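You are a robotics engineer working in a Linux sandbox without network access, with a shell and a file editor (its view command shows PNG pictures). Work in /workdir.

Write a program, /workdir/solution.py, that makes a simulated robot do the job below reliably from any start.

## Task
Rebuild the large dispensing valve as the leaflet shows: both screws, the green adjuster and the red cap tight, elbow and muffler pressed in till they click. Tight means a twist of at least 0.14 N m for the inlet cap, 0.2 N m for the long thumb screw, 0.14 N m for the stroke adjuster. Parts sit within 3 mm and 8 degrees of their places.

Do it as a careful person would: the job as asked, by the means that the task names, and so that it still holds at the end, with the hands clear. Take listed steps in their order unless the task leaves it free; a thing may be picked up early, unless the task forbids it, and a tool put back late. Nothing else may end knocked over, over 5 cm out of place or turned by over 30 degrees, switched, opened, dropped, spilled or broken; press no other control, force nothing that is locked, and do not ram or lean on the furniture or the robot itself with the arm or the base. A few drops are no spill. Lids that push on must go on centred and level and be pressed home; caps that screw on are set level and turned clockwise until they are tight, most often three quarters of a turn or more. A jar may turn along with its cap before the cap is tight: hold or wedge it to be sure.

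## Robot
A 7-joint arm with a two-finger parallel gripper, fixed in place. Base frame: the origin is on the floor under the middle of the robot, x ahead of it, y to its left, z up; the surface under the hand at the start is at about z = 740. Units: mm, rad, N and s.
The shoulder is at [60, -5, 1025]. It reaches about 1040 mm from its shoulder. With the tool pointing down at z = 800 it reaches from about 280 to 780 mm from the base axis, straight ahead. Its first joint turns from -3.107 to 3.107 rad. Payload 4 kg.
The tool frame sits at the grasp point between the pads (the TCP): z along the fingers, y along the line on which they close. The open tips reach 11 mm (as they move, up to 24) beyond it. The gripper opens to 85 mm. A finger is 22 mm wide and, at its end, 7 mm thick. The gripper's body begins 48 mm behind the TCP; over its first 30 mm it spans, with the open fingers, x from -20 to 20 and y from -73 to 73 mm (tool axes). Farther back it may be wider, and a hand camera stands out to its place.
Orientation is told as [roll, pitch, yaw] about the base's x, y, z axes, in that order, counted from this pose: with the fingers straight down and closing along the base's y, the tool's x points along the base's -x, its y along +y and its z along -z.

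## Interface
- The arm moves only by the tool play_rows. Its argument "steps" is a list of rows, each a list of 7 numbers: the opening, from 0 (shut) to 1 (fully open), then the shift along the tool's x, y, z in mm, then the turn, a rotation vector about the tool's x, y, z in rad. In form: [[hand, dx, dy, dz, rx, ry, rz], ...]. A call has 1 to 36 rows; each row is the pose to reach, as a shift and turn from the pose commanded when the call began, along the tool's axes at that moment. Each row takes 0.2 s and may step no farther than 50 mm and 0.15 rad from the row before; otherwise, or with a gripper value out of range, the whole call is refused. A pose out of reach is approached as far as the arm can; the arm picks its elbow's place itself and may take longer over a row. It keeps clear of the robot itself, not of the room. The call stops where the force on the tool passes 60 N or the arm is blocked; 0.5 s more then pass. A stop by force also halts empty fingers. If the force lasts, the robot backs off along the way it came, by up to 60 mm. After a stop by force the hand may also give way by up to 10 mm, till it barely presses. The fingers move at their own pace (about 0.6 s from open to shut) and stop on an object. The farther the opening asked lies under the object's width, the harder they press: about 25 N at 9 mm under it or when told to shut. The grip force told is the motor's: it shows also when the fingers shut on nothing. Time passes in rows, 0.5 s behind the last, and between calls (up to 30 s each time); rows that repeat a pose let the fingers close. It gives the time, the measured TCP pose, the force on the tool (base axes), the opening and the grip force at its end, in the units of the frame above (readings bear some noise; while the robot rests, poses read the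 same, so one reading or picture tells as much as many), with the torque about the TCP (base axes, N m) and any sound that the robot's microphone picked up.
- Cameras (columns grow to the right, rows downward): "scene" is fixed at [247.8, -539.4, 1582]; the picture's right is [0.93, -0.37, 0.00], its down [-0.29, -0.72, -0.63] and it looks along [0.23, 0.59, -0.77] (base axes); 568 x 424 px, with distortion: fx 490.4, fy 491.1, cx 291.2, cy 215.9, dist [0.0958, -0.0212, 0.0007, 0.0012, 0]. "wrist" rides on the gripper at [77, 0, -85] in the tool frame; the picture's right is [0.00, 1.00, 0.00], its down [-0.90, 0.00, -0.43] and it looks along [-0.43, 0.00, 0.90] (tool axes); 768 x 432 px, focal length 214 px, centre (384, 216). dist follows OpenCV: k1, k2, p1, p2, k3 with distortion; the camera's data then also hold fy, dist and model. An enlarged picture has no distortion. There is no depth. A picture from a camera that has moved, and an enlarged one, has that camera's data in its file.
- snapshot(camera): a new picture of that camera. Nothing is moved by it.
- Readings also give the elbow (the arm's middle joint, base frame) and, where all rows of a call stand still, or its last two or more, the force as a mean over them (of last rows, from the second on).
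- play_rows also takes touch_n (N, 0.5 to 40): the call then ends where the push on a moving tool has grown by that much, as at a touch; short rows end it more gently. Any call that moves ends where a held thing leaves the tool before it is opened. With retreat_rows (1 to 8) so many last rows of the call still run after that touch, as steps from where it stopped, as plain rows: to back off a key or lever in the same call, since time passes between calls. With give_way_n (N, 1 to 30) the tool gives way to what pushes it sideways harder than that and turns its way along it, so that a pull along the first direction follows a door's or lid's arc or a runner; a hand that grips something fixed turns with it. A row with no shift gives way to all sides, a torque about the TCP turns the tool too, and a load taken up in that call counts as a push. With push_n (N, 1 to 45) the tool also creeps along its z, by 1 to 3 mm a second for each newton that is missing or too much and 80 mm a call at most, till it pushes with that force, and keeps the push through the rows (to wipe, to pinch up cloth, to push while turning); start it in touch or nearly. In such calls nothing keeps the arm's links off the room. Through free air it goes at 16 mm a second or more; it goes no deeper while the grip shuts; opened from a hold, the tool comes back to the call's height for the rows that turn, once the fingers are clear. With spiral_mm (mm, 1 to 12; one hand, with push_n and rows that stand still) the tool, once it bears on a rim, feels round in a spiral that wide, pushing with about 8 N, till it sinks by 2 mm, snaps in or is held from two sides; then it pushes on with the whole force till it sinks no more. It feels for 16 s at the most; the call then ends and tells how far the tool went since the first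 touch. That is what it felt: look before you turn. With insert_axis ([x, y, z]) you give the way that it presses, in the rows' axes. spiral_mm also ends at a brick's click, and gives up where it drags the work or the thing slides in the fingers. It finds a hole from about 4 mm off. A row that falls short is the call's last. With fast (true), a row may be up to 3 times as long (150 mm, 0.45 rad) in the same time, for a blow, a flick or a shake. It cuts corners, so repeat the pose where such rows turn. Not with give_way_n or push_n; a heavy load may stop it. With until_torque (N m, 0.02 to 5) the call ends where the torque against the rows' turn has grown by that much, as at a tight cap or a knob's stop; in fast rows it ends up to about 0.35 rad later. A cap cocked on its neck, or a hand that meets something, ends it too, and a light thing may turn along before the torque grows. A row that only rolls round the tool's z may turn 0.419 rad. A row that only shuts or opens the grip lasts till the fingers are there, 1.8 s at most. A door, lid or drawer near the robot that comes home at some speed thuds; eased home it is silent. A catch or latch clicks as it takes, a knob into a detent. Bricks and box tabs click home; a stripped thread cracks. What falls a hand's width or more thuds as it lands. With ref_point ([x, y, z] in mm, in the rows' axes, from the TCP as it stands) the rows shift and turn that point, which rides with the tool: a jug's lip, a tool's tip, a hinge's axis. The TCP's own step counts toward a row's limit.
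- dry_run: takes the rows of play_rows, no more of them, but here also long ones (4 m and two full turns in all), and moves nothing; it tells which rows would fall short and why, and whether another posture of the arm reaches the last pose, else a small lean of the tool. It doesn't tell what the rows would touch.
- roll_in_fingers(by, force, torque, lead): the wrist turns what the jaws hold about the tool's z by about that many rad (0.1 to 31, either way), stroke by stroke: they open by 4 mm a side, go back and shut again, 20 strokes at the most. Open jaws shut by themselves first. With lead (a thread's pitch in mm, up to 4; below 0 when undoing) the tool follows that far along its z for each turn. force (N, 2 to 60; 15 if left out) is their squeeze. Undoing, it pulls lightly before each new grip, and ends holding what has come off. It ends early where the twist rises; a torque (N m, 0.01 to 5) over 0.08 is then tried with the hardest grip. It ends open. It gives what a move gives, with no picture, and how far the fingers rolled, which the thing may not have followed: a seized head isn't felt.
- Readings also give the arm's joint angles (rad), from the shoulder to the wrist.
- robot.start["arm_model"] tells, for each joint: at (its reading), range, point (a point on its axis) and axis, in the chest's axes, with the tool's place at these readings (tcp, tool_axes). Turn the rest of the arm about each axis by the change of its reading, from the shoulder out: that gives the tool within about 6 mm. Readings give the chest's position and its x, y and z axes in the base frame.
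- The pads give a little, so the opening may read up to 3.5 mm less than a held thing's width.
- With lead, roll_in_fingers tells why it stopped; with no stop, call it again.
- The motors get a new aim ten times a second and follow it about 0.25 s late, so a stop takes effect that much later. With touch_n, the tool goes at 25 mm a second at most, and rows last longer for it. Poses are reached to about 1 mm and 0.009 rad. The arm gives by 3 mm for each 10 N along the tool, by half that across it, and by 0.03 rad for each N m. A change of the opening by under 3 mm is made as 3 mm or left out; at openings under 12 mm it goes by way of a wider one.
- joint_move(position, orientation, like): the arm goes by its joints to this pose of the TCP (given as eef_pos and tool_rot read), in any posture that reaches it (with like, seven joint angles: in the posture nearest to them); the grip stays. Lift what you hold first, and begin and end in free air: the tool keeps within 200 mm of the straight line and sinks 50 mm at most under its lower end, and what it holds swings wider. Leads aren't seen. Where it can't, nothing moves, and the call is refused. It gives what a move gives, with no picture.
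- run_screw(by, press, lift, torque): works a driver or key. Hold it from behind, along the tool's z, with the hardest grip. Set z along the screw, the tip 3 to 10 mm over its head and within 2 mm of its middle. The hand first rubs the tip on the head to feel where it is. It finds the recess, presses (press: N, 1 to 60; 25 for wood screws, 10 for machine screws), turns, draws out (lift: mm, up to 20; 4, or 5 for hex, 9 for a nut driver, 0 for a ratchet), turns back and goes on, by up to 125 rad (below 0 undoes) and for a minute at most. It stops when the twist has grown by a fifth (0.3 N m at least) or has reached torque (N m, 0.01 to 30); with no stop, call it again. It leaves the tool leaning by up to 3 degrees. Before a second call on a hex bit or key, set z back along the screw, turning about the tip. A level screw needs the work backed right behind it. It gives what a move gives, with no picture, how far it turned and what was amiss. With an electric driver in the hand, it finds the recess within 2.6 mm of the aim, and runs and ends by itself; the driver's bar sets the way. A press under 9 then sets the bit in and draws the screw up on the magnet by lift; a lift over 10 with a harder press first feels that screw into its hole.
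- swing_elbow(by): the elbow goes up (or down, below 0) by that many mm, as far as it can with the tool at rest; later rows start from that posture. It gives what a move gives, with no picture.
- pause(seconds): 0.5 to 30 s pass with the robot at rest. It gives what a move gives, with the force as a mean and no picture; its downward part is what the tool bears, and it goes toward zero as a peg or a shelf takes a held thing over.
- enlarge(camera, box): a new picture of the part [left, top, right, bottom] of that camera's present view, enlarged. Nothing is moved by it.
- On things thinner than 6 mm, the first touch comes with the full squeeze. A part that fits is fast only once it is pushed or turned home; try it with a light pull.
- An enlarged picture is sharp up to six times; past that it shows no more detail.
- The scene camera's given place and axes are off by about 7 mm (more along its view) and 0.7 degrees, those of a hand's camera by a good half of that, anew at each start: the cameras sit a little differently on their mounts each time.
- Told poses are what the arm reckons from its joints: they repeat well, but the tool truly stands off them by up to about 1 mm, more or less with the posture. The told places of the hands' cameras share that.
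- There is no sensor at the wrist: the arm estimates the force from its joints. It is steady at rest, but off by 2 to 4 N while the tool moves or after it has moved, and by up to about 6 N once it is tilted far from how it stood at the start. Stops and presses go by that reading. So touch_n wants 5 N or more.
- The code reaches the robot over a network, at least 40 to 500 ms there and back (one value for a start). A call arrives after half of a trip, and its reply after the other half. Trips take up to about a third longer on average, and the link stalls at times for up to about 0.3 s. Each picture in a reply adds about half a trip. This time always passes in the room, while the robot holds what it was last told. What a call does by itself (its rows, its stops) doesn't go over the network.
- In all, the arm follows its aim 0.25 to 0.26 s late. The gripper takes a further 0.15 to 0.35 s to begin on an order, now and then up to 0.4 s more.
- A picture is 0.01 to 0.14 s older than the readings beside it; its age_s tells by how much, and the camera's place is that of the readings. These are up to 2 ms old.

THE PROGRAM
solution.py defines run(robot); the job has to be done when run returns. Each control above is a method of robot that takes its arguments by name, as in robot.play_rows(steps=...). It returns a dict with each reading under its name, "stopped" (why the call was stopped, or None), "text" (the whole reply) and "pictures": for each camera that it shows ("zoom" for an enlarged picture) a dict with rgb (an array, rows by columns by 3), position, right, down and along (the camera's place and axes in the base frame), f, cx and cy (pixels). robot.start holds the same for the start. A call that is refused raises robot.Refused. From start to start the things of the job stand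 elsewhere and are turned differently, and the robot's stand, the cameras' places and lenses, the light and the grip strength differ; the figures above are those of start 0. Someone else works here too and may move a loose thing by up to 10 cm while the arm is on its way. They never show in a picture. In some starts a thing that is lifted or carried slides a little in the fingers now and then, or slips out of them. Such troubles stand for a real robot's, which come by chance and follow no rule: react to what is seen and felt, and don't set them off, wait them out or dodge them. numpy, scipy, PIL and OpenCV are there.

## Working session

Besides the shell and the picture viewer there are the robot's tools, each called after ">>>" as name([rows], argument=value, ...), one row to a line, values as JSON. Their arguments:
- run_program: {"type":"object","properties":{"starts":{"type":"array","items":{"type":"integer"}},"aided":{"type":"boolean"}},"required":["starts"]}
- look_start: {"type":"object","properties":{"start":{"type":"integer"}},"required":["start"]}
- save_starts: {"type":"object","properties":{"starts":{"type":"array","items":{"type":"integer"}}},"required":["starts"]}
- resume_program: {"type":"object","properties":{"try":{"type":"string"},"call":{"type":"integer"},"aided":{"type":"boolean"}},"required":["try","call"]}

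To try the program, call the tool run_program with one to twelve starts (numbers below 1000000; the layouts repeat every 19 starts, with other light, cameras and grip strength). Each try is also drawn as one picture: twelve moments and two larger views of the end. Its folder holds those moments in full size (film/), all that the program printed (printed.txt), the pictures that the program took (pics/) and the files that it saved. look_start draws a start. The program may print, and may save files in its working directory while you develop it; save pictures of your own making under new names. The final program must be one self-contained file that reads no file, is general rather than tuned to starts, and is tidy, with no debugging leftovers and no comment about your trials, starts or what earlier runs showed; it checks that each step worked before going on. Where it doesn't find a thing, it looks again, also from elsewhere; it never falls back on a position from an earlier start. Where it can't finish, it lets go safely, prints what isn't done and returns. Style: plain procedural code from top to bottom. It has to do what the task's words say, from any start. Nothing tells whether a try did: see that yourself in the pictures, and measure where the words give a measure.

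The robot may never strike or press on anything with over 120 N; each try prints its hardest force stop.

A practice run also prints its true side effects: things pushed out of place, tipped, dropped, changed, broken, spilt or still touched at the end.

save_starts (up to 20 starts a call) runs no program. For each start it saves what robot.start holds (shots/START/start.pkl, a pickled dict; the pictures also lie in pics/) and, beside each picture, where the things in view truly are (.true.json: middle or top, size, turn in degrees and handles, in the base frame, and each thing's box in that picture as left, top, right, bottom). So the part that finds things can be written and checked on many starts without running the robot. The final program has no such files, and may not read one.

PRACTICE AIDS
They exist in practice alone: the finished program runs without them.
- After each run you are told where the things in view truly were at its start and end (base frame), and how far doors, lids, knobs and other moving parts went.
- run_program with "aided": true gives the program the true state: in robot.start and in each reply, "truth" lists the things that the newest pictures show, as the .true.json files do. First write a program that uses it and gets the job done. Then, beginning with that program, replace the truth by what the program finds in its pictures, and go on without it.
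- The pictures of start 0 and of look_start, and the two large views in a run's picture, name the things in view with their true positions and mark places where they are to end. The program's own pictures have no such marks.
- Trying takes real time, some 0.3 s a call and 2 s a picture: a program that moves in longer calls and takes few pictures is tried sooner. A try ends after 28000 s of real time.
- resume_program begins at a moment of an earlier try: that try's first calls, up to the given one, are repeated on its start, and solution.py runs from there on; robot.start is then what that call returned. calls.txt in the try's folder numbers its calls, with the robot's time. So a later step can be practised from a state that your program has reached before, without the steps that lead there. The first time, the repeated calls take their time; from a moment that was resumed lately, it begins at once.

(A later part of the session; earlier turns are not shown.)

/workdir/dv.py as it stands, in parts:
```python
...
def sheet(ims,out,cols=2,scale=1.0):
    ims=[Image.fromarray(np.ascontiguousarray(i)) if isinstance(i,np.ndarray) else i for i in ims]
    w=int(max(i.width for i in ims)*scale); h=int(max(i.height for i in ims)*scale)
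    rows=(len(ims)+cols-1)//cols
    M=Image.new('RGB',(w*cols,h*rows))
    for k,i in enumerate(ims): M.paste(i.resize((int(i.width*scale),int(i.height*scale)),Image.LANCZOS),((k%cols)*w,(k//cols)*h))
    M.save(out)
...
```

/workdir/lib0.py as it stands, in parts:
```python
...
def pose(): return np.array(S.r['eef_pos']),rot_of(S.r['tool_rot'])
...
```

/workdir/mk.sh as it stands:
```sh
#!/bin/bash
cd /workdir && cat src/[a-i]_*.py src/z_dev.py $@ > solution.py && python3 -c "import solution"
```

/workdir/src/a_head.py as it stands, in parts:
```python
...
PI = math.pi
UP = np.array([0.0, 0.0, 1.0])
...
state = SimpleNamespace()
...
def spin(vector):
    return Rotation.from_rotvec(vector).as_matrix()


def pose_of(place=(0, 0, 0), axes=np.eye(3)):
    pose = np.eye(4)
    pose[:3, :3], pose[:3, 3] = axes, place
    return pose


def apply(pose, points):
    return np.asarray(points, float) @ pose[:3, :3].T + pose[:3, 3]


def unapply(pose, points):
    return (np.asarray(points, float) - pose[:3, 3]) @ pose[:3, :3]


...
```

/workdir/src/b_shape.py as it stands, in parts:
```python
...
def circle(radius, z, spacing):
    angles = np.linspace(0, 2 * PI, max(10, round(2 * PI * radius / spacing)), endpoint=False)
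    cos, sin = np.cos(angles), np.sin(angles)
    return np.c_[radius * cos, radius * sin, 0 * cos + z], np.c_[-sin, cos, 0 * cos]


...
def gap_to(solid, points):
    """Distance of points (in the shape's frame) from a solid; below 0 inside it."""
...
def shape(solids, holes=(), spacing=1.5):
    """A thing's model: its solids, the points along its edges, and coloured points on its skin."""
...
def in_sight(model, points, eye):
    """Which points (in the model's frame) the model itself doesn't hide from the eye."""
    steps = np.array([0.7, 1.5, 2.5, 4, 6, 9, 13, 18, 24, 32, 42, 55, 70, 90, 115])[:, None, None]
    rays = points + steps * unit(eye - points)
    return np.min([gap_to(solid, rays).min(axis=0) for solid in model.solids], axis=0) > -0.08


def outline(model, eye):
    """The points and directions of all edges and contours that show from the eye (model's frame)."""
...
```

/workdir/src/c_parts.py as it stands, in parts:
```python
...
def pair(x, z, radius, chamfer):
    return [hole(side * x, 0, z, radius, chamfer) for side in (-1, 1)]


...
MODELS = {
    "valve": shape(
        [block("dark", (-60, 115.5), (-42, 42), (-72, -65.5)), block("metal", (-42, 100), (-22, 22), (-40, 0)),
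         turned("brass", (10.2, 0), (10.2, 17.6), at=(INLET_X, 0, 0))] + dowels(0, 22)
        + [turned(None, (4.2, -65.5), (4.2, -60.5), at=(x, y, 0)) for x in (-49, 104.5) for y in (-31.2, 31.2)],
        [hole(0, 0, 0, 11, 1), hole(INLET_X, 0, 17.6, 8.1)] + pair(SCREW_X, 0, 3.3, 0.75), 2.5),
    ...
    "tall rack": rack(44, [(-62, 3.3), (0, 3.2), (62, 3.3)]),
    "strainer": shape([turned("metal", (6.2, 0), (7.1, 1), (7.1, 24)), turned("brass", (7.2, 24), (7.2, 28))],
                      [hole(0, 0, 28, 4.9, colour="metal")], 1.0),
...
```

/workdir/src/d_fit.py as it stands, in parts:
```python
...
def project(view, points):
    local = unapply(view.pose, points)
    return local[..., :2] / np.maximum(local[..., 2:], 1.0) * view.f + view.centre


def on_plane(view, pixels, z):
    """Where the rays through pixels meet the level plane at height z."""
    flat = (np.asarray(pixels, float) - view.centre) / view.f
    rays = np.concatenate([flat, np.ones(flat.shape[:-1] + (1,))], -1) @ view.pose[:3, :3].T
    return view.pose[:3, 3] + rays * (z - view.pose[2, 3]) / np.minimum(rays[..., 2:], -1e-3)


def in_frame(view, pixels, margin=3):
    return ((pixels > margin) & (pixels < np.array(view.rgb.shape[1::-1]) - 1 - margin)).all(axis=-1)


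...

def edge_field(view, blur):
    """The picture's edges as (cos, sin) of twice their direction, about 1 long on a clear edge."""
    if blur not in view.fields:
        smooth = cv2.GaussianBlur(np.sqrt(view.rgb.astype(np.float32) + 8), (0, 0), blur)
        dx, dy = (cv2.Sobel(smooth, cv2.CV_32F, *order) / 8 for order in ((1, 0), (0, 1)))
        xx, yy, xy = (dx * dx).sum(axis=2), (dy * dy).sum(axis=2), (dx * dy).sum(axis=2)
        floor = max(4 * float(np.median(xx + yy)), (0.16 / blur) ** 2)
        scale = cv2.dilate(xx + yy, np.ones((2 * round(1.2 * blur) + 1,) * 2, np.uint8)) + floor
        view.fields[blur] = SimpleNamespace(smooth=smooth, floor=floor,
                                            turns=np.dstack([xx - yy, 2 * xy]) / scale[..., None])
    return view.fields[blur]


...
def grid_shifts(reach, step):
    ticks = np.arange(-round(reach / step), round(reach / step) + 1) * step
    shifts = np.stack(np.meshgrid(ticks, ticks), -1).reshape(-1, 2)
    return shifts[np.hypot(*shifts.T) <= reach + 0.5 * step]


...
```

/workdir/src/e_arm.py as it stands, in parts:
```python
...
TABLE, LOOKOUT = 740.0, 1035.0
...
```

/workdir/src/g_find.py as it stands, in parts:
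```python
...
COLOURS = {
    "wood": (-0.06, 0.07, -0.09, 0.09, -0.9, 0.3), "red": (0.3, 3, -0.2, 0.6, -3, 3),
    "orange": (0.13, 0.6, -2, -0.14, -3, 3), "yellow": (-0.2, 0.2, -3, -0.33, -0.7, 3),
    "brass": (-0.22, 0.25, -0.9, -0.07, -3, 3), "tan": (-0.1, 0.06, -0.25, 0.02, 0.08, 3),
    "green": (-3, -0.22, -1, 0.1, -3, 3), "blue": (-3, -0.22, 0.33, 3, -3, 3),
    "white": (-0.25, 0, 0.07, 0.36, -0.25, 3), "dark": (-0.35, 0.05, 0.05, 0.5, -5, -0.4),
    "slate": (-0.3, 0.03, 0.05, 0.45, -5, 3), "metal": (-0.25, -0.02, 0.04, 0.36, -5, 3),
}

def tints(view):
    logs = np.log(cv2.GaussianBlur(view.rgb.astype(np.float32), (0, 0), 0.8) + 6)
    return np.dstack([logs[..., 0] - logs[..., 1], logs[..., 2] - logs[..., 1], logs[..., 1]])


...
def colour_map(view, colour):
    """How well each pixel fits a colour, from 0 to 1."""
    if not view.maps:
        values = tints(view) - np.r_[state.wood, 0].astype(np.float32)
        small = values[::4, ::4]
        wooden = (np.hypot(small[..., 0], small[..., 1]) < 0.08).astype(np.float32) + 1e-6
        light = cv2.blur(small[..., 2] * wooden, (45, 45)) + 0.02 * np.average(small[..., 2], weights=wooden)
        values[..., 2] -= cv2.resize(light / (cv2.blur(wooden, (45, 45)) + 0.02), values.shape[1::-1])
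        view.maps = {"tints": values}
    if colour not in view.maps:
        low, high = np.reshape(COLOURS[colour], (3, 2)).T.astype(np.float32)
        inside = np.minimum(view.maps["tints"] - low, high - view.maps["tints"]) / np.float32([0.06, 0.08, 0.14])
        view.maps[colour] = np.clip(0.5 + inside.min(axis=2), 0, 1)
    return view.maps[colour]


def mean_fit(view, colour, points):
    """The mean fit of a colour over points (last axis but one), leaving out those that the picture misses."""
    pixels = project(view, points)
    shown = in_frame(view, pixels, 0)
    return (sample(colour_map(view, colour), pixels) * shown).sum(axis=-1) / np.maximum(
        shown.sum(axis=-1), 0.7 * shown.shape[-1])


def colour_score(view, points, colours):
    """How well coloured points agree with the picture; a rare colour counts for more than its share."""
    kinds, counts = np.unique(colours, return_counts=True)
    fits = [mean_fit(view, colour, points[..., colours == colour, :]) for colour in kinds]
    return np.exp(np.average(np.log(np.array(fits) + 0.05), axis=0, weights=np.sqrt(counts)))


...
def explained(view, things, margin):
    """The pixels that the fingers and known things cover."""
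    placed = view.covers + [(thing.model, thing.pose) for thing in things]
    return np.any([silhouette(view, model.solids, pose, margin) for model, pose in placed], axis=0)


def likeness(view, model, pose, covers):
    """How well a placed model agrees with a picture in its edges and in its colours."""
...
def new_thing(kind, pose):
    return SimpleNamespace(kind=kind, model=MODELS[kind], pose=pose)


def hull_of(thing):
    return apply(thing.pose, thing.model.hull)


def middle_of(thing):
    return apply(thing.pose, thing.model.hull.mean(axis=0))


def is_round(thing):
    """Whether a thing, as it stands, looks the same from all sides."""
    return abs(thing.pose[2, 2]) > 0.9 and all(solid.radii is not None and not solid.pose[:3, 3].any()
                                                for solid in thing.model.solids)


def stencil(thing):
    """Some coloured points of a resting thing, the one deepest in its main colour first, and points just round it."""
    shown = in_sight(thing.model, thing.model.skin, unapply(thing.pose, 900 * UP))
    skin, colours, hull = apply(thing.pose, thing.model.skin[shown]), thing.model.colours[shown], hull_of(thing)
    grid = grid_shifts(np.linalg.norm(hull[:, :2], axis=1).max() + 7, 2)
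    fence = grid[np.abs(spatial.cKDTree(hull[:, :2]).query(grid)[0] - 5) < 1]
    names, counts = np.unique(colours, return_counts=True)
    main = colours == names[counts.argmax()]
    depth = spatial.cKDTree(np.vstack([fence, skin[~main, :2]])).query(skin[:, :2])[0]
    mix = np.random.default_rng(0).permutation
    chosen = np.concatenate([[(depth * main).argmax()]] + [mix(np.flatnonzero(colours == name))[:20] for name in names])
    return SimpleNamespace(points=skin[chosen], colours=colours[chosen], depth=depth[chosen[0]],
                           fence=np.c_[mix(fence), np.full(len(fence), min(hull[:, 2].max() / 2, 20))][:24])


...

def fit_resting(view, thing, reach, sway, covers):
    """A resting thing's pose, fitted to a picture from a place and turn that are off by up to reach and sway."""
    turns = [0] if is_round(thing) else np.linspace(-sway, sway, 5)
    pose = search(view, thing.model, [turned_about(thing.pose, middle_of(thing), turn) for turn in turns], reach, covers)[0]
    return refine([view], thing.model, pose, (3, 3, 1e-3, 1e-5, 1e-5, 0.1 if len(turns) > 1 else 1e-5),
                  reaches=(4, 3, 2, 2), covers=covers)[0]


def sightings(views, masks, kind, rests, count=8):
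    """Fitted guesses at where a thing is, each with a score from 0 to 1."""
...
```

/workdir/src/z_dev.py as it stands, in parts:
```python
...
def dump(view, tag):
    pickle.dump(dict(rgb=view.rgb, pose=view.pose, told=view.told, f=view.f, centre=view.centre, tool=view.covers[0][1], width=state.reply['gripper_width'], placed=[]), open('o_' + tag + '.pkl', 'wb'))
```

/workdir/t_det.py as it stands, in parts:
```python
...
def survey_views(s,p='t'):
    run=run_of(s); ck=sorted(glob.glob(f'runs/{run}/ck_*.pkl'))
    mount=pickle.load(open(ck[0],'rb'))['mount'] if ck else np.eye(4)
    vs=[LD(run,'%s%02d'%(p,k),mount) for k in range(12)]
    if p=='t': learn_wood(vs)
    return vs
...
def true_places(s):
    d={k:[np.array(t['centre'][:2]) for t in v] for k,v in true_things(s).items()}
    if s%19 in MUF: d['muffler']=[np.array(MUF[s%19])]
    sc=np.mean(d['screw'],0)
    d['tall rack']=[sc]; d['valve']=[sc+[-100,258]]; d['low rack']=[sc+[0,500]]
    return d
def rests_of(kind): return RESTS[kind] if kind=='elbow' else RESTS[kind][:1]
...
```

```bash
cd /workdir; python3 - <<'E'
s=open('src/g_find.py').read()
a=s.index('def stencil('); b=s.index('def fit_resting(')
s=s[:a]+'''def edges_near(view):
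    """For each of eight directions in a picture, how clear an edge that runs so lies within 3 mm of each pixel."""
    if "edges" not in view.maps:
        size = 2 * round(3 * view.f / (view.pose[2, 3] - TABLE)) + 1
        disc = cv2.getStructuringElement(cv2.MORPH_ELLIPSE, (size, size))
        view.maps["edges"] = np.array([cv2.dilate(edge_field(view, 1.0).turns @ np.float32([-cos, -sin]), disc)
                                       for cos, sin, _ in circle(1, 0, PI / 6)[0]])
    return view.maps["edges"]


def stencil(thing):
    """Some points on a resting thing's edges, and some coloured ones, the one deepest in its main colour first."""
    eye, mix = unapply(thing.pose, 900 * UP), np.random.default_rng(0).permutation
    shown = in_sight(thing.model, thing.model.skin, eye)
    skin, colours = apply(thing.pose, thing.model.skin[shown]), thing.model.colours[shown]
    edges, along = outline(thing.model, eye)
    edges, along = apply(thing.pose, edges), along @ thing.pose[:3, :3].T
    level = mix(np.flatnonzero(np.abs(along[:, 2]) < 0.7))[:40]
    names, counts = np.unique(colours, return_counts=True)
    main = colours == names[counts.argmax()]
    depth = spatial.cKDTree(np.vstack([edges, skin[~main]])[:, :2]).query(skin[:, :2])[0]
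    chosen = np.concatenate([[(depth * main).argmax()]] + [mix(np.flatnonzero(colours == name))[:16] for name in names])
    return SimpleNamespace(points=skin[chosen], colours=colours[chosen], edges=edges[level], along=along[level],
                           width=np.ptp(edges[:, :2], axis=0).min())


def edge_fit(view, places, edges, along):
    """The mean fit of a picture's edges to those of a stencil, at each of its places."""
    middle = places.mean(axis=0)
    steps = project(view, middle + edges + along) - project(view, middle + edges)
    maps = edges_near(view)
    directions = np.round(np.arctan2(steps[:, 1], steps[:, 0]) / PI * len(maps)).astype(int) % len(maps)
    pixels = project(view, places + edges)
    shown = in_frame(view, pixels, 0)
    columns, rows = np.moveaxis(np.round(pixels * shown[..., None]).astype(int), -1, 0)
    return (maps[directions, rows, columns] * shown).sum(axis=1) / np.maximum(shown.sum(axis=1), 0.75 * len(edges))


def rough_guesses(views, masks, kind, rest):
    """The likeliest poses of a resting thing in some pictures, by its colours and its edges."""
    marks, found = stencil(new_thing(kind, rest)), []
    for view, taken in zip(views, masks):
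        scale = view.f / (view.pose[2, 3] - TABLE)
        to_wood = cv2.distanceTransform(np.uint8((colour_map(view, "wood") < 0.5) & ~taken), cv2.DIST_L2, 3) / scale
        likely = (colour_map(view, marks.colours[0]) > 0.25) & ~taken & (to_wood < marks.width)
        stride = round(scale * np.clip(marks.width / 7, 2.5, 4))
        pixels = np.argwhere(likely[::stride, ::stride])[:, ::-1] * stride
        anchors = on_plane(view, pixels, TABLE + marks.points[0, 2])
        for yaw in [0] if is_round(new_thing(kind, rest)) else np.arange(40) * PI / 20:
            turn = spin(yaw * UP)
            places = (anchors - turn @ marks.points[0])[:, None]
            if len(places):
                scores = np.maximum(edge_fit(view, places, marks.edges @ turn.T, marks.along @ turn.T), 0) ** 2
                best = np.argsort(-scores)[:60]
                scores = scores[best] * np.sqrt(colour_score(view, places[best] + marks.points @ turn.T, marks.colours))
                found += [(scores[k], view, taken, new_thing(kind, pose_of(places[best[k], 0], turn) @ rest))
                          for k in np.argsort(-scores)[:10]]
    return found


'''+s[b:]
s=s.replace("For each of eight directions","For each of twelve directions")
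s=s.replace('''"red": (0.3, 3, -0.2, 0.6, -3, 3)''','''"red": (0.17, 3, -0.1, 0.6, -3, 3)''')
s=s.replace('''"orange": (0.13, 0.6, -2, -0.14, -3, 3), "yellow": (-0.2, 0.2, -3, -0.33, -0.7, 3)''','''"orange": (0.11, 0.6, -2, -0.08, -3, 3), "yellow": (-0.2, 0.08, -3, -0.15, -0.1, 3)''')
s=s.replace('''"brass": (-0.22, 0.25, -0.9, -0.07, -3, 3), "tan": (-0.1, 0.06, -0.25, 0.02, 0.08, 3)''','''"brass": (-0.22, 0.16, -0.9, -0.07, -3, 3), "tan": (-0.14, 0.04, -0.25, 0.04, 0.06, 3)''')
s=s.replace('''"green": (-3, -0.22, -1, 0.1, -3, 3), "blue": (-3, -0.22, 0.33, 3, -3, 3)''','''"green": (-3, -0.19, -1, 0.08, -3, 3), "blue": (-3, -0.17, 0.3, 3, -3, 3)''')
s=s.replace('''"white": (-0.25, 0, 0.07, 0.36, -0.25, 3), "dark": (-0.35, 0.05, 0.05, 0.5, -5, -0.4)''','''"white": (-0.25, 0, 0.04, 0.36, -0.2, 3), "dark": (-0.3, 0.05, 0.02, 0.4, -5, -0.25)''')
s=s.replace('''"slate": (-0.3, 0.03, 0.05, 0.45, -5, 3), "metal": (-0.25, -0.02, 0.04, 0.36, -5, 3)''','''"slate": (-0.3, 0.07, -0.06, 0.4, -5, -0.15), "metal": (-0.26, 0.02, 0.0, 0.36, -5, 3)''')
s=s.replace('''        view.maps[colour] = np.clip(0.5 + inside.min(axis=2), 0, 1)
''','''        view.maps[colour] = np.clip(0.5 + inside.min(axis=2), 0, 1)
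        if colour in SHINY:
            view.maps[colour] = np.maximum(view.maps[colour], 0.35 * colour_map(view, "white"))
''')
s=s.replace('''}


def tints''','''}
SHINY = ("brass", "slate")


def tints''')
open('src/g_find.py','w').write(s)
E
./mk.sh; python3 t_det.py 22 > v/a.txt & python3 t_det.py 20 > v/b.txt; wait; cat v/a.txt v/b.txt
```

```text
start 22 [ 0.21842241 -0.27746964]
  valve        8.8s +0.48(r0.73 e0.54 c0.90 w0.99) -0.14(r0.30 e0.21 c0.79 w0.84)
  low rack     4.4s +0.53(r0.87 e0.53 c1.02 w0.99) -0.20(r0.71 e0.36 c0.61 w0.91)
  tall rack    4.1s +0.52(r0.55 e0.54 c1.05 w0.92) -0.37(r0.58 e0.38 c0.97 w1.00)
  strainer     0.5s +0.21(r0.82 e0.57 c0.37 w0.99) -0.15(r0.63 e0.33 c0.63 w0.72)
  cap          0.6s +0.54(r0.92 e0.69 c0.81 w0.97) -0.03(r0.45 e0.17 c0.40 w0.43)
  seat         0.7s +0.46(r0.84 e0.61 c0.75 w1.00) -0.13(r0.62 e0.46 c0.38 w0.73)
  lantern ring 0.4s +0.46(r0.86 e0.64 c0.72 w1.00) -0.16(r0.54 e0.54 c0.30 w0.97)
  packing      0.4s +0.43(r0.87 e0.53 c0.84 w0.97) -0.00(r0.60 e0.13 c0.93 w0.02)
  plate        4.4s +0.63(r0.71 e0.70 c0.90 w1.00) -0.05(r0.32 e0.26 c0.22 w0.80)
  cylinder     8.7s +0.35(r0.78 e0.54 c0.64 w1.00) -0.09(r0.68 e0.17 c1.05 w0.49)
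  buffer ring  0.5s +0.73(r0.93 e0.70 c1.05 w0.99) -0.07(r0.27 e0.39 c0.18 w1.00)
  piston       8.1s -0.01(r0.77 e0.18 c1.00 w0.08)
  spring       0.5s +0.59(r0.83 e0.78 c0.79 w0.96) -0.10(r0.66 e0.31 c0.85 w0.37)
  cup          0.5s +0.55(r0.85 e0.71 c0.77 w1.00) -0.14(r0.51 e0.44 c0.31 w1.00)
  cover        2.7s +0.50(r0.76 e0.70 c0.78 w0.91) -0.06(r0.27 e0.20 c0.33 w0.88)
  adjuster     1.0s +0.54(r0.74 e0.62 c0.88 w1.00) -0.01(r0.34 e0.20 c0.27 w0.14)
  elbow        1.9s +0.52(r0.64 e0.59 c0.89 w1.00) -0.06(r0.59 e0.24 c0.72 w0.37)
  muffler      6.6s +0.51(r0.81 e0.61 c0.84 w1.00) -0.05(r0.62 e0.19 c0.62 w0.43)
start 20 [ 0.12983775 -0.17709517]
  valve        6.8s +0.52(r0.41 e0.58 c0.91 w0.98) -0.04(r0.31 e0.10 c0.82 w0.45)
  low rack     5.1s +0.44(r0.95 e0.55 c0.85 w0.94) -0.24(r0.60 e0.29 c1.02 w0.82)
  tall rack    4.9s +0.33(r0.76 e0.56 c0.65 w0.92) -0.17(r0.61 e0.39 c0.48 w0.89)
  strainer     0.4s +0.43(r0.73 e0.84 c0.52 w1.00) -0.11(r0.63 e0.31 c0.41 w0.85)
  cap          0.6s +0.48(r0.93 e0.62 c0.87 w0.89) -0.03(r0.42 e0.28 c0.17 w0.58)
  seat         0.7s +0.69(r0.91 e0.72 c0.97 w1.00) -0.27(r0.65 e0.48 c0.57 w1.00)
  lantern ring 0.4s +0.38(r0.63 e0.56 c0.69 w1.00) -0.15(r0.54 e0.52 c0.28 w1.00)
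  packing      0.4s +0.43(r0.94 e0.55 c0.79 w1.00) -0.22(r0.72 e0.53 c0.42 w1.00)
  plate        4.6s +0.54(r0.77 e0.77 c0.71 w0.99) -0.07(r0.31 e0.15 c0.42 w1.00)
  cylinder     11.2s +0.55(r0.80 e0.63 c0.91 w0.96) -0.06(r0.58 e0.11 c1.01 w0.53)
  buffer ring  0.5s +0.77(r0.87 e0.74 c1.03 w1.00) -0.04(r0.22 e0.39 c0.11 w1.00)
  piston       10.1s +0.44(r0.89 e0.45 c0.97 w1.00) -0.08(r0.77 e0.26 c0.89 w0.36)
  spring       0.5s +0.66(r0.90 e0.77 c0.87 w0.99) -0.09(r0.39 e0.16 c0.66 w0.84)
  cup          0.5s +0.53(r0.77 e0.76 c0.73 w0.96) -0.05(r0.51 e0.24 c0.57 w0.34)
  cover        3.0s +0.43(r0.70 e0.57 c0.78 w0.97) -0.09(r0.25 e0.19 c0.53 w0.86)
  adjuster     1.0s +0.49(r0.75 e0.55 c0.88 w1.00) -0.12(r0.32 e0.19 c0.72 w0.83)
  elbow        1.6s +0.38(r0.80 e0.44 c0.86 w1.00) -0.09(r0.53 e0.22 c0.71 w0.55)
  muffler      8.5s +0.49(r0.85 e0.54 c0.93 w0.99) -0.02(r0.60 e0.22 c0.34 w0.32)
```

```bash
cd /workdir; python3 - <<'E'
s=open('src/g_find.py').read()
a=s.index('    pixels = project(view, places + edges)'); b=s.index('def rough_guesses(')
s=s[:a]+'''    x, y, z = (np.float32(places[:, 0] - view.pose[:3, 3]) @ axis.astype(np.float32)[:, None] + np.float32(edges @ axis)
               for axis in view.pose[:3, :3].T)
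    columns, rows = ((value / z * np.float32(view.f) + np.float32(centre + 0.5)).astype(np.int32)
                     for value, centre in zip((x, y), view.centre))
    shown = (columns > 0) & (columns < maps.shape[2]) & (rows > 0) & (rows < maps.shape[1])
    fits = maps.take((directions * maps.shape[1] + rows) * maps.shape[2] + columns, mode="clip")
    return (fits * shown).sum(axis=1) / np.maximum(shown.sum(axis=1), 0.75 * len(edges))


'''+s[b:]
s=s.replace('''    return SimpleNamespace(points=skin[chosen], colours=colours[chosen], edges=edges[level], along=along[level],
                           width=np.ptp(edges[:, :2], axis=0).min())''','''    grid = grid_shifts(np.linalg.norm(edges[:, :2], axis=1).max() + 9, 2)
    fence = mix(grid[np.abs(spatial.cKDTree(hull_of(thing)[:, :2]).query(grid)[0] - 7) < 1])[:20]
    return SimpleNamespace(points=skin[chosen], colours=colours[chosen], edges=edges[level], along=along[level],
                           fence=np.c_[fence, np.full(len(fence), 10)], width=np.ptp(edges[:, :2], axis=0).min())''')
s=s.replace('''                scores = scores[best] * np.sqrt(colour_score(view, places[best] + marks.points @ turn.T, marks.colours))
''','''                scores = scores[best] * np.sqrt(colour_score(view, places[best] + marks.points @ turn.T, marks.colours)
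                                                * mean_fit(view, "wood", places[best] + marks.fence @ turn.T))
''')
s=s.replace('''        to_wood = cv2.distanceTransform(np.uint8((colour_map(view, "wood") < 0.5) & ~taken), cv2.DIST_L2, 3) / scale
''','''        wood = cv2.blur(colour_map(view, "wood"), (15, 15)) > 0.85
        to_wood = cv2.distanceTransform(np.uint8(~wood), cv2.DIST_L2, 3) / scale - 10
''')
s=s.replace("Some points on a resting thing's edges, and some coloured ones, the one deepest in its main colour first.","Points on a resting thing's edges, round it, and on its skin (the one deepest in its main colour first).")
s+='''

def is_free(thing, others):
    """Whether a thing keeps out of the others."""
    middles = apply(thing.pose, thing.model.hull[::9])
    return all(np.mean(np.min([gap_to(solid, unapply(other.pose, middles)) for solid in other.model.solids], axis=0) < 3) < 0.25
               for other in others)


def identify(views, wanted, least):
    """Gives each wanted name (with its kind's ways to rest) the best sighting that no better one lays claim to."""
    masks = [explained(view, state.things.values(), 1) for view in views]
    found = [(name, thing) for name, rests in wanted.items() for thing in sightings(views, masks, kind_of(name), rests)]
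    for name, thing in sorted(found, key=lambda pair: -pair[1].score):
        if name not in state.things and thing.score > least and is_free(thing, state.things.values()):
            state.things[name] = thing


def kind_of(name):
    return "screw" if name.endswith("screw") else name
'''
open('src/g_find.py','w').write(s)
E
cat > t_id.py <<'E'
from t_true import *
for s in map(int,sys.argv[1].split(',')):
    vs=survey_views(s); T=true_places(s); state.things={}; t0=time.time()
    for group in (['valve'],['tall rack','low rack','cover','cylinder','plate'],[k for k in MODELS if k!='screw']):
        identify(vs,{k:rests_of(k) for k in group if k not in state.things},0.1)
    out=[]
    for k in MODELS:
        if k=='screw': continue
        g=state.things.get(k)
        if g is None: out.append(k+' MISSING'); continue
        ok='?' if k not in T else '' if min(np.linalg.norm(middle_of(g)[:2]-c) for c in T[k])<22 else 'WRONG'
        if ok or g.score<0.36: out.append('%s%s %.2f%s'%(ok,k,g.score,np.round(middle_of(g)[:2]) if ok else '(e%.2f c%.2f w%.2f)'%g.parts))
    print(s,'%.0fs'%(time.time()-t0),'; '.join(out),flush=True)
    pickle.dump({k:(t.kind,t.pose) for k,t in state.things.items()},open('v/id_%d.pkl'%s,'wb'))
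E
./mk.sh; export OMP_NUM_THREADS=1 OPENBLAS_NUM_THREADS=1; python3 t_id.py 19,20,21,22,23 > v/a.txt & python3 t_id.py 24,25,26,27,28 > v/b.txt; wait; cat v/a.txt v/b.txt
```

```text
19 26s tall rack 0.34(e0.61 c0.65 w0.88); strainer 0.35(e0.72 c0.49 w1.00); piston 0.31(e0.42 c0.73 w0.99); ?muffler 0.48[674. 206.]
20 24s tall rack 0.33(e0.56 c0.65 w0.92)
21 24s tall rack 0.33(e0.61 c0.60 w0.89); strainer 0.25(e0.66 c0.39 w1.00); piston 0.28(e0.33 c0.86 w1.00); cover 0.36(e0.71 c0.50 w1.00); ?muffler 0.45[373. -30.]
22 23s strainer 0.21(e0.57 c0.37 w0.99); cylinder 0.35(e0.55 c0.64 w1.00); piston 0.22(e0.32 c0.72 w0.95)
23 25s tall rack 0.30(e0.52 c0.63 w0.92); strainer 0.27(e0.72 c0.37 w1.00); piston 0.29(e0.33 c0.87 w0.99)
24 25s tall rack 0.29(e0.58 c0.56 w0.89); strainer 0.23(e0.62 c0.37 w1.00); elbow 0.34(e0.44 c0.90 w0.86)
25 25s strainer 0.28(e0.66 c0.42 w1.00); piston 0.24(e0.32 c0.74 w1.00); elbow 0.30(e0.44 c0.77 w0.87); ?muffler 0.47[461. 419.]
26 25s tall rack 0.33(e0.61 c0.60 w0.90); strainer 0.23(e0.67 c0.34 w1.00); cylinder 0.31(e0.63 c0.57 w0.86); piston 0.27(e0.35 c0.78 w0.99)
27 25s tall rack 0.34(e0.61 c0.62 w0.90); strainer 0.33(e0.70 c0.47 w1.00); adjuster 0.34(e0.47 c0.79 w0.93); ?muffler 0.57[373. 340.]
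28 25s tall rack 0.30(e0.50 c0.73 w0.83); strainer 0.33(e0.69 c0.47 w1.00); cover 0.31(e0.63 c0.50 w0.99); adjuster 0.31(e0.48 c0.85 w0.77)
```

```bash
cd /workdir; sed -i 's/"strainer": shape(\[turned("metal", (6.2, 0)/"strainer": shape([turned("slate", (6.2, 0)/' src/c_parts.py; cat >> src/g_find.py <<'E'


def map_clutter(views):
    """Points on whatever else stands on the table: the pictures show neither wood nor a known thing through them."""
    heights = np.r_[0:41:8, 60:301:20]
    grid = np.stack(np.meshgrid(np.arange(200, 1100, 5.0), np.arange(-700, 700, 5.0), TABLE + heights, indexing="ij"), -1)
    points, left, strange = grid.reshape(-1, 3), np.arange(grid.size // 3), np.zeros(grid.size // 3)
    for view in views:
        pixels, size = project(view, points[left]), 4 * view.f / np.maximum(unapply(view.pose, points[left])[:, 2], 1)
        wood = cv2.medianBlur(np.uint8(colour_map(view, "wood") > 0.5), 3)
        unknown = np.uint8(~explained(view, state.things.values(), 5))
        clear, foreign = (lookup(cv2.distanceTransform(mask, cv2.DIST_L2, 3), pixels) > size for mask in (wood, unknown))
        strange[left] += foreign
        left = left[~clear]
    blocked = np.isin(np.arange(len(points)), left).reshape(grid.shape[:3])
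    patches = ndimage.label(~blocked[..., 0])[0]
    top = np.zeros(blocked.shape[:2], np.uint8)
    largest = np.bincount(patches[patches > 0]).argmax()
    cv2.fillConvexPoly(top, cv2.convexHull(np.argwhere(patches == largest)[:, ::-1].astype(np.int32)), 1)
    solid = blocked & (strange.reshape(blocked.shape) >= 2) & ndimage.binary_erosion(top, iterations=5)[..., None]
    solid[..., 5:] = np.logical_and.accumulate(solid[..., 5:], axis=2)
    solid[..., 0] = False
    return grid[solid & ~ndimage.binary_erosion(solid, border_value=1)]
E
python3 - <<'E'
s=open('/workdir/src/d_fit.py').read()
s=s.replace('''def edge_field(''','''def lookup(image, pixels):
    """The values of a plane picture at the nearest pixels; 0 outside it."""
    columns, rows = np.clip(np.round(pixels).astype(int) + 1, 0, np.array(image.shape[::-1]) + 1).T
    return np.pad(image, 1)[rows, columns]


def edge_field(''',1)
open('/workdir/src/d_fit.py','w').write(s)
s=open('/workdir/src/g_find.py').read()
s=s.replace('''def map_clutter(''','''def screws_in_rack(views):
    """Sightings of screws that stand in the tall rack's holes, the best first."""
    rack, found = state.things["tall rack"], []
    for mouth in rack.model.holes:
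        thing = new_thing("screw", rack.pose @ pose_of((mouth.at[0], 0, 4)))
        knob = apply(thing.pose, [0, 0, 110])
        view = min(views, key=lambda view: np.abs(project(view, knob) / view.rgb.shape[1::-1] - 0.45).max())
        covers = view.covers + [(rack.model, rack.pose)]
        thing.pose = fit_resting(view, thing, 3, 0, covers)
        thing.score = math.prod(likeness(view, thing.model, thing.pose, covers))
        found.append(thing)
    return sorted(found, key=lambda thing: -thing.score)


def map_clutter(''')
open('/workdir/src/g_find.py','w').write(s)
E
cat > t_cl.py <<'E'
from t_true import *
ims=[]
for s in map(int,sys.argv[1].split(',')):
    vs=survey_views(s); ws=survey_views(s,'w')
    state.things={k:new_thing(*v) for k,v in pickle.load(open('v/id_%d.pkl'%s,'rb')).items()}
    S=screws_in_rack(vs); T=true_places(s)
    print(s,[(round(t.score,2),np.round(t.pose[:2,3],1).tolist()) for t in S],end=' ')
    state.things['first screw'],state.things['second screw']=S[:2]
    t0=time.time(); C=map_clutter(vs+ws); print('%.1fs'%(time.time()-t0),len(C))
    pickle.dump(({k:(t.kind,t.pose) for k,t in state.things.items()},C),open('v/room_%d.pkl'%s,'wb'))
    im=np.full((450,700,3),40,np.uint8); px=lambda p:(int(350-p[1]/2),int(550-p[0]/2))
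    for t in state.things.values():
        for p in hull_of(t)[::3]: cv2.circle(im,px(p),1,(120,120,120),-1)
    for p in C[np.argsort(C[:,2])]:
        col=cv2.applyColorMap(np.uint8([[40+215*np.sqrt((p[2]-740)/300)]]),cv2.COLORMAP_JET)[0,0,::-1]
        cv2.circle(im,px(p),1,col.tolist(),-1)
    cv2.putText(im,str(s),(5,20),0,0.7,(255,255,255)); ims.append(im)
sheet(ims,'v/o.png',3,0.75)
E
./mk.sh; python3 t_cl.py 19,20,21,22,23,24,25,26,28
```

```text
19 [(0.61, [619.3, -312.5]), (0.51, [618.1, -187.9]), (0.0, [618.4, -248.5])] 3.0s 17827
20 [(0.59, [618.1, -38.8]), (0.43, [617.5, -161.3]), (0.08, [618.4, -98.0])] 3.0s 26172
21 [(0.55, [618.9, -312.9]), (0.41, [617.9, -188.2]), (0.0, [617.6, -247.1])] 3.2s 19139
22 [(0.5, [568.9, -314.9]), (0.45, [567.9, -189.5]), (0.15, [565.9, -251.3])] 3.0s 21957
23 [(0.49, [718.2, -37.4]), (0.36, [720.4, -159.2]), (0.05, [717.2, -95.8])] 3.7s 25848
24 [(0.57, [617.8, -311.8]), (0.42, [617.4, -189.5]), (0.0, [620.8, -251.0])] 3.5s 18220
25 [(0.38, [569.9, -88.5]), (0.37, [568.8, -211.7]), (0.09, [569.1, -153.8])] 3.4s 20542
26 [(0.59, [618.5, -312.1]), (0.45, [618.2, -188.6]), (0.0, [621.5, -251.1])] 3.6s 19631
28 [(0.47, [717.3, -360.9]), (0.38, [718.1, -238.5]), (0.05, [715.0, -302.5])] 4.5s 18990
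```

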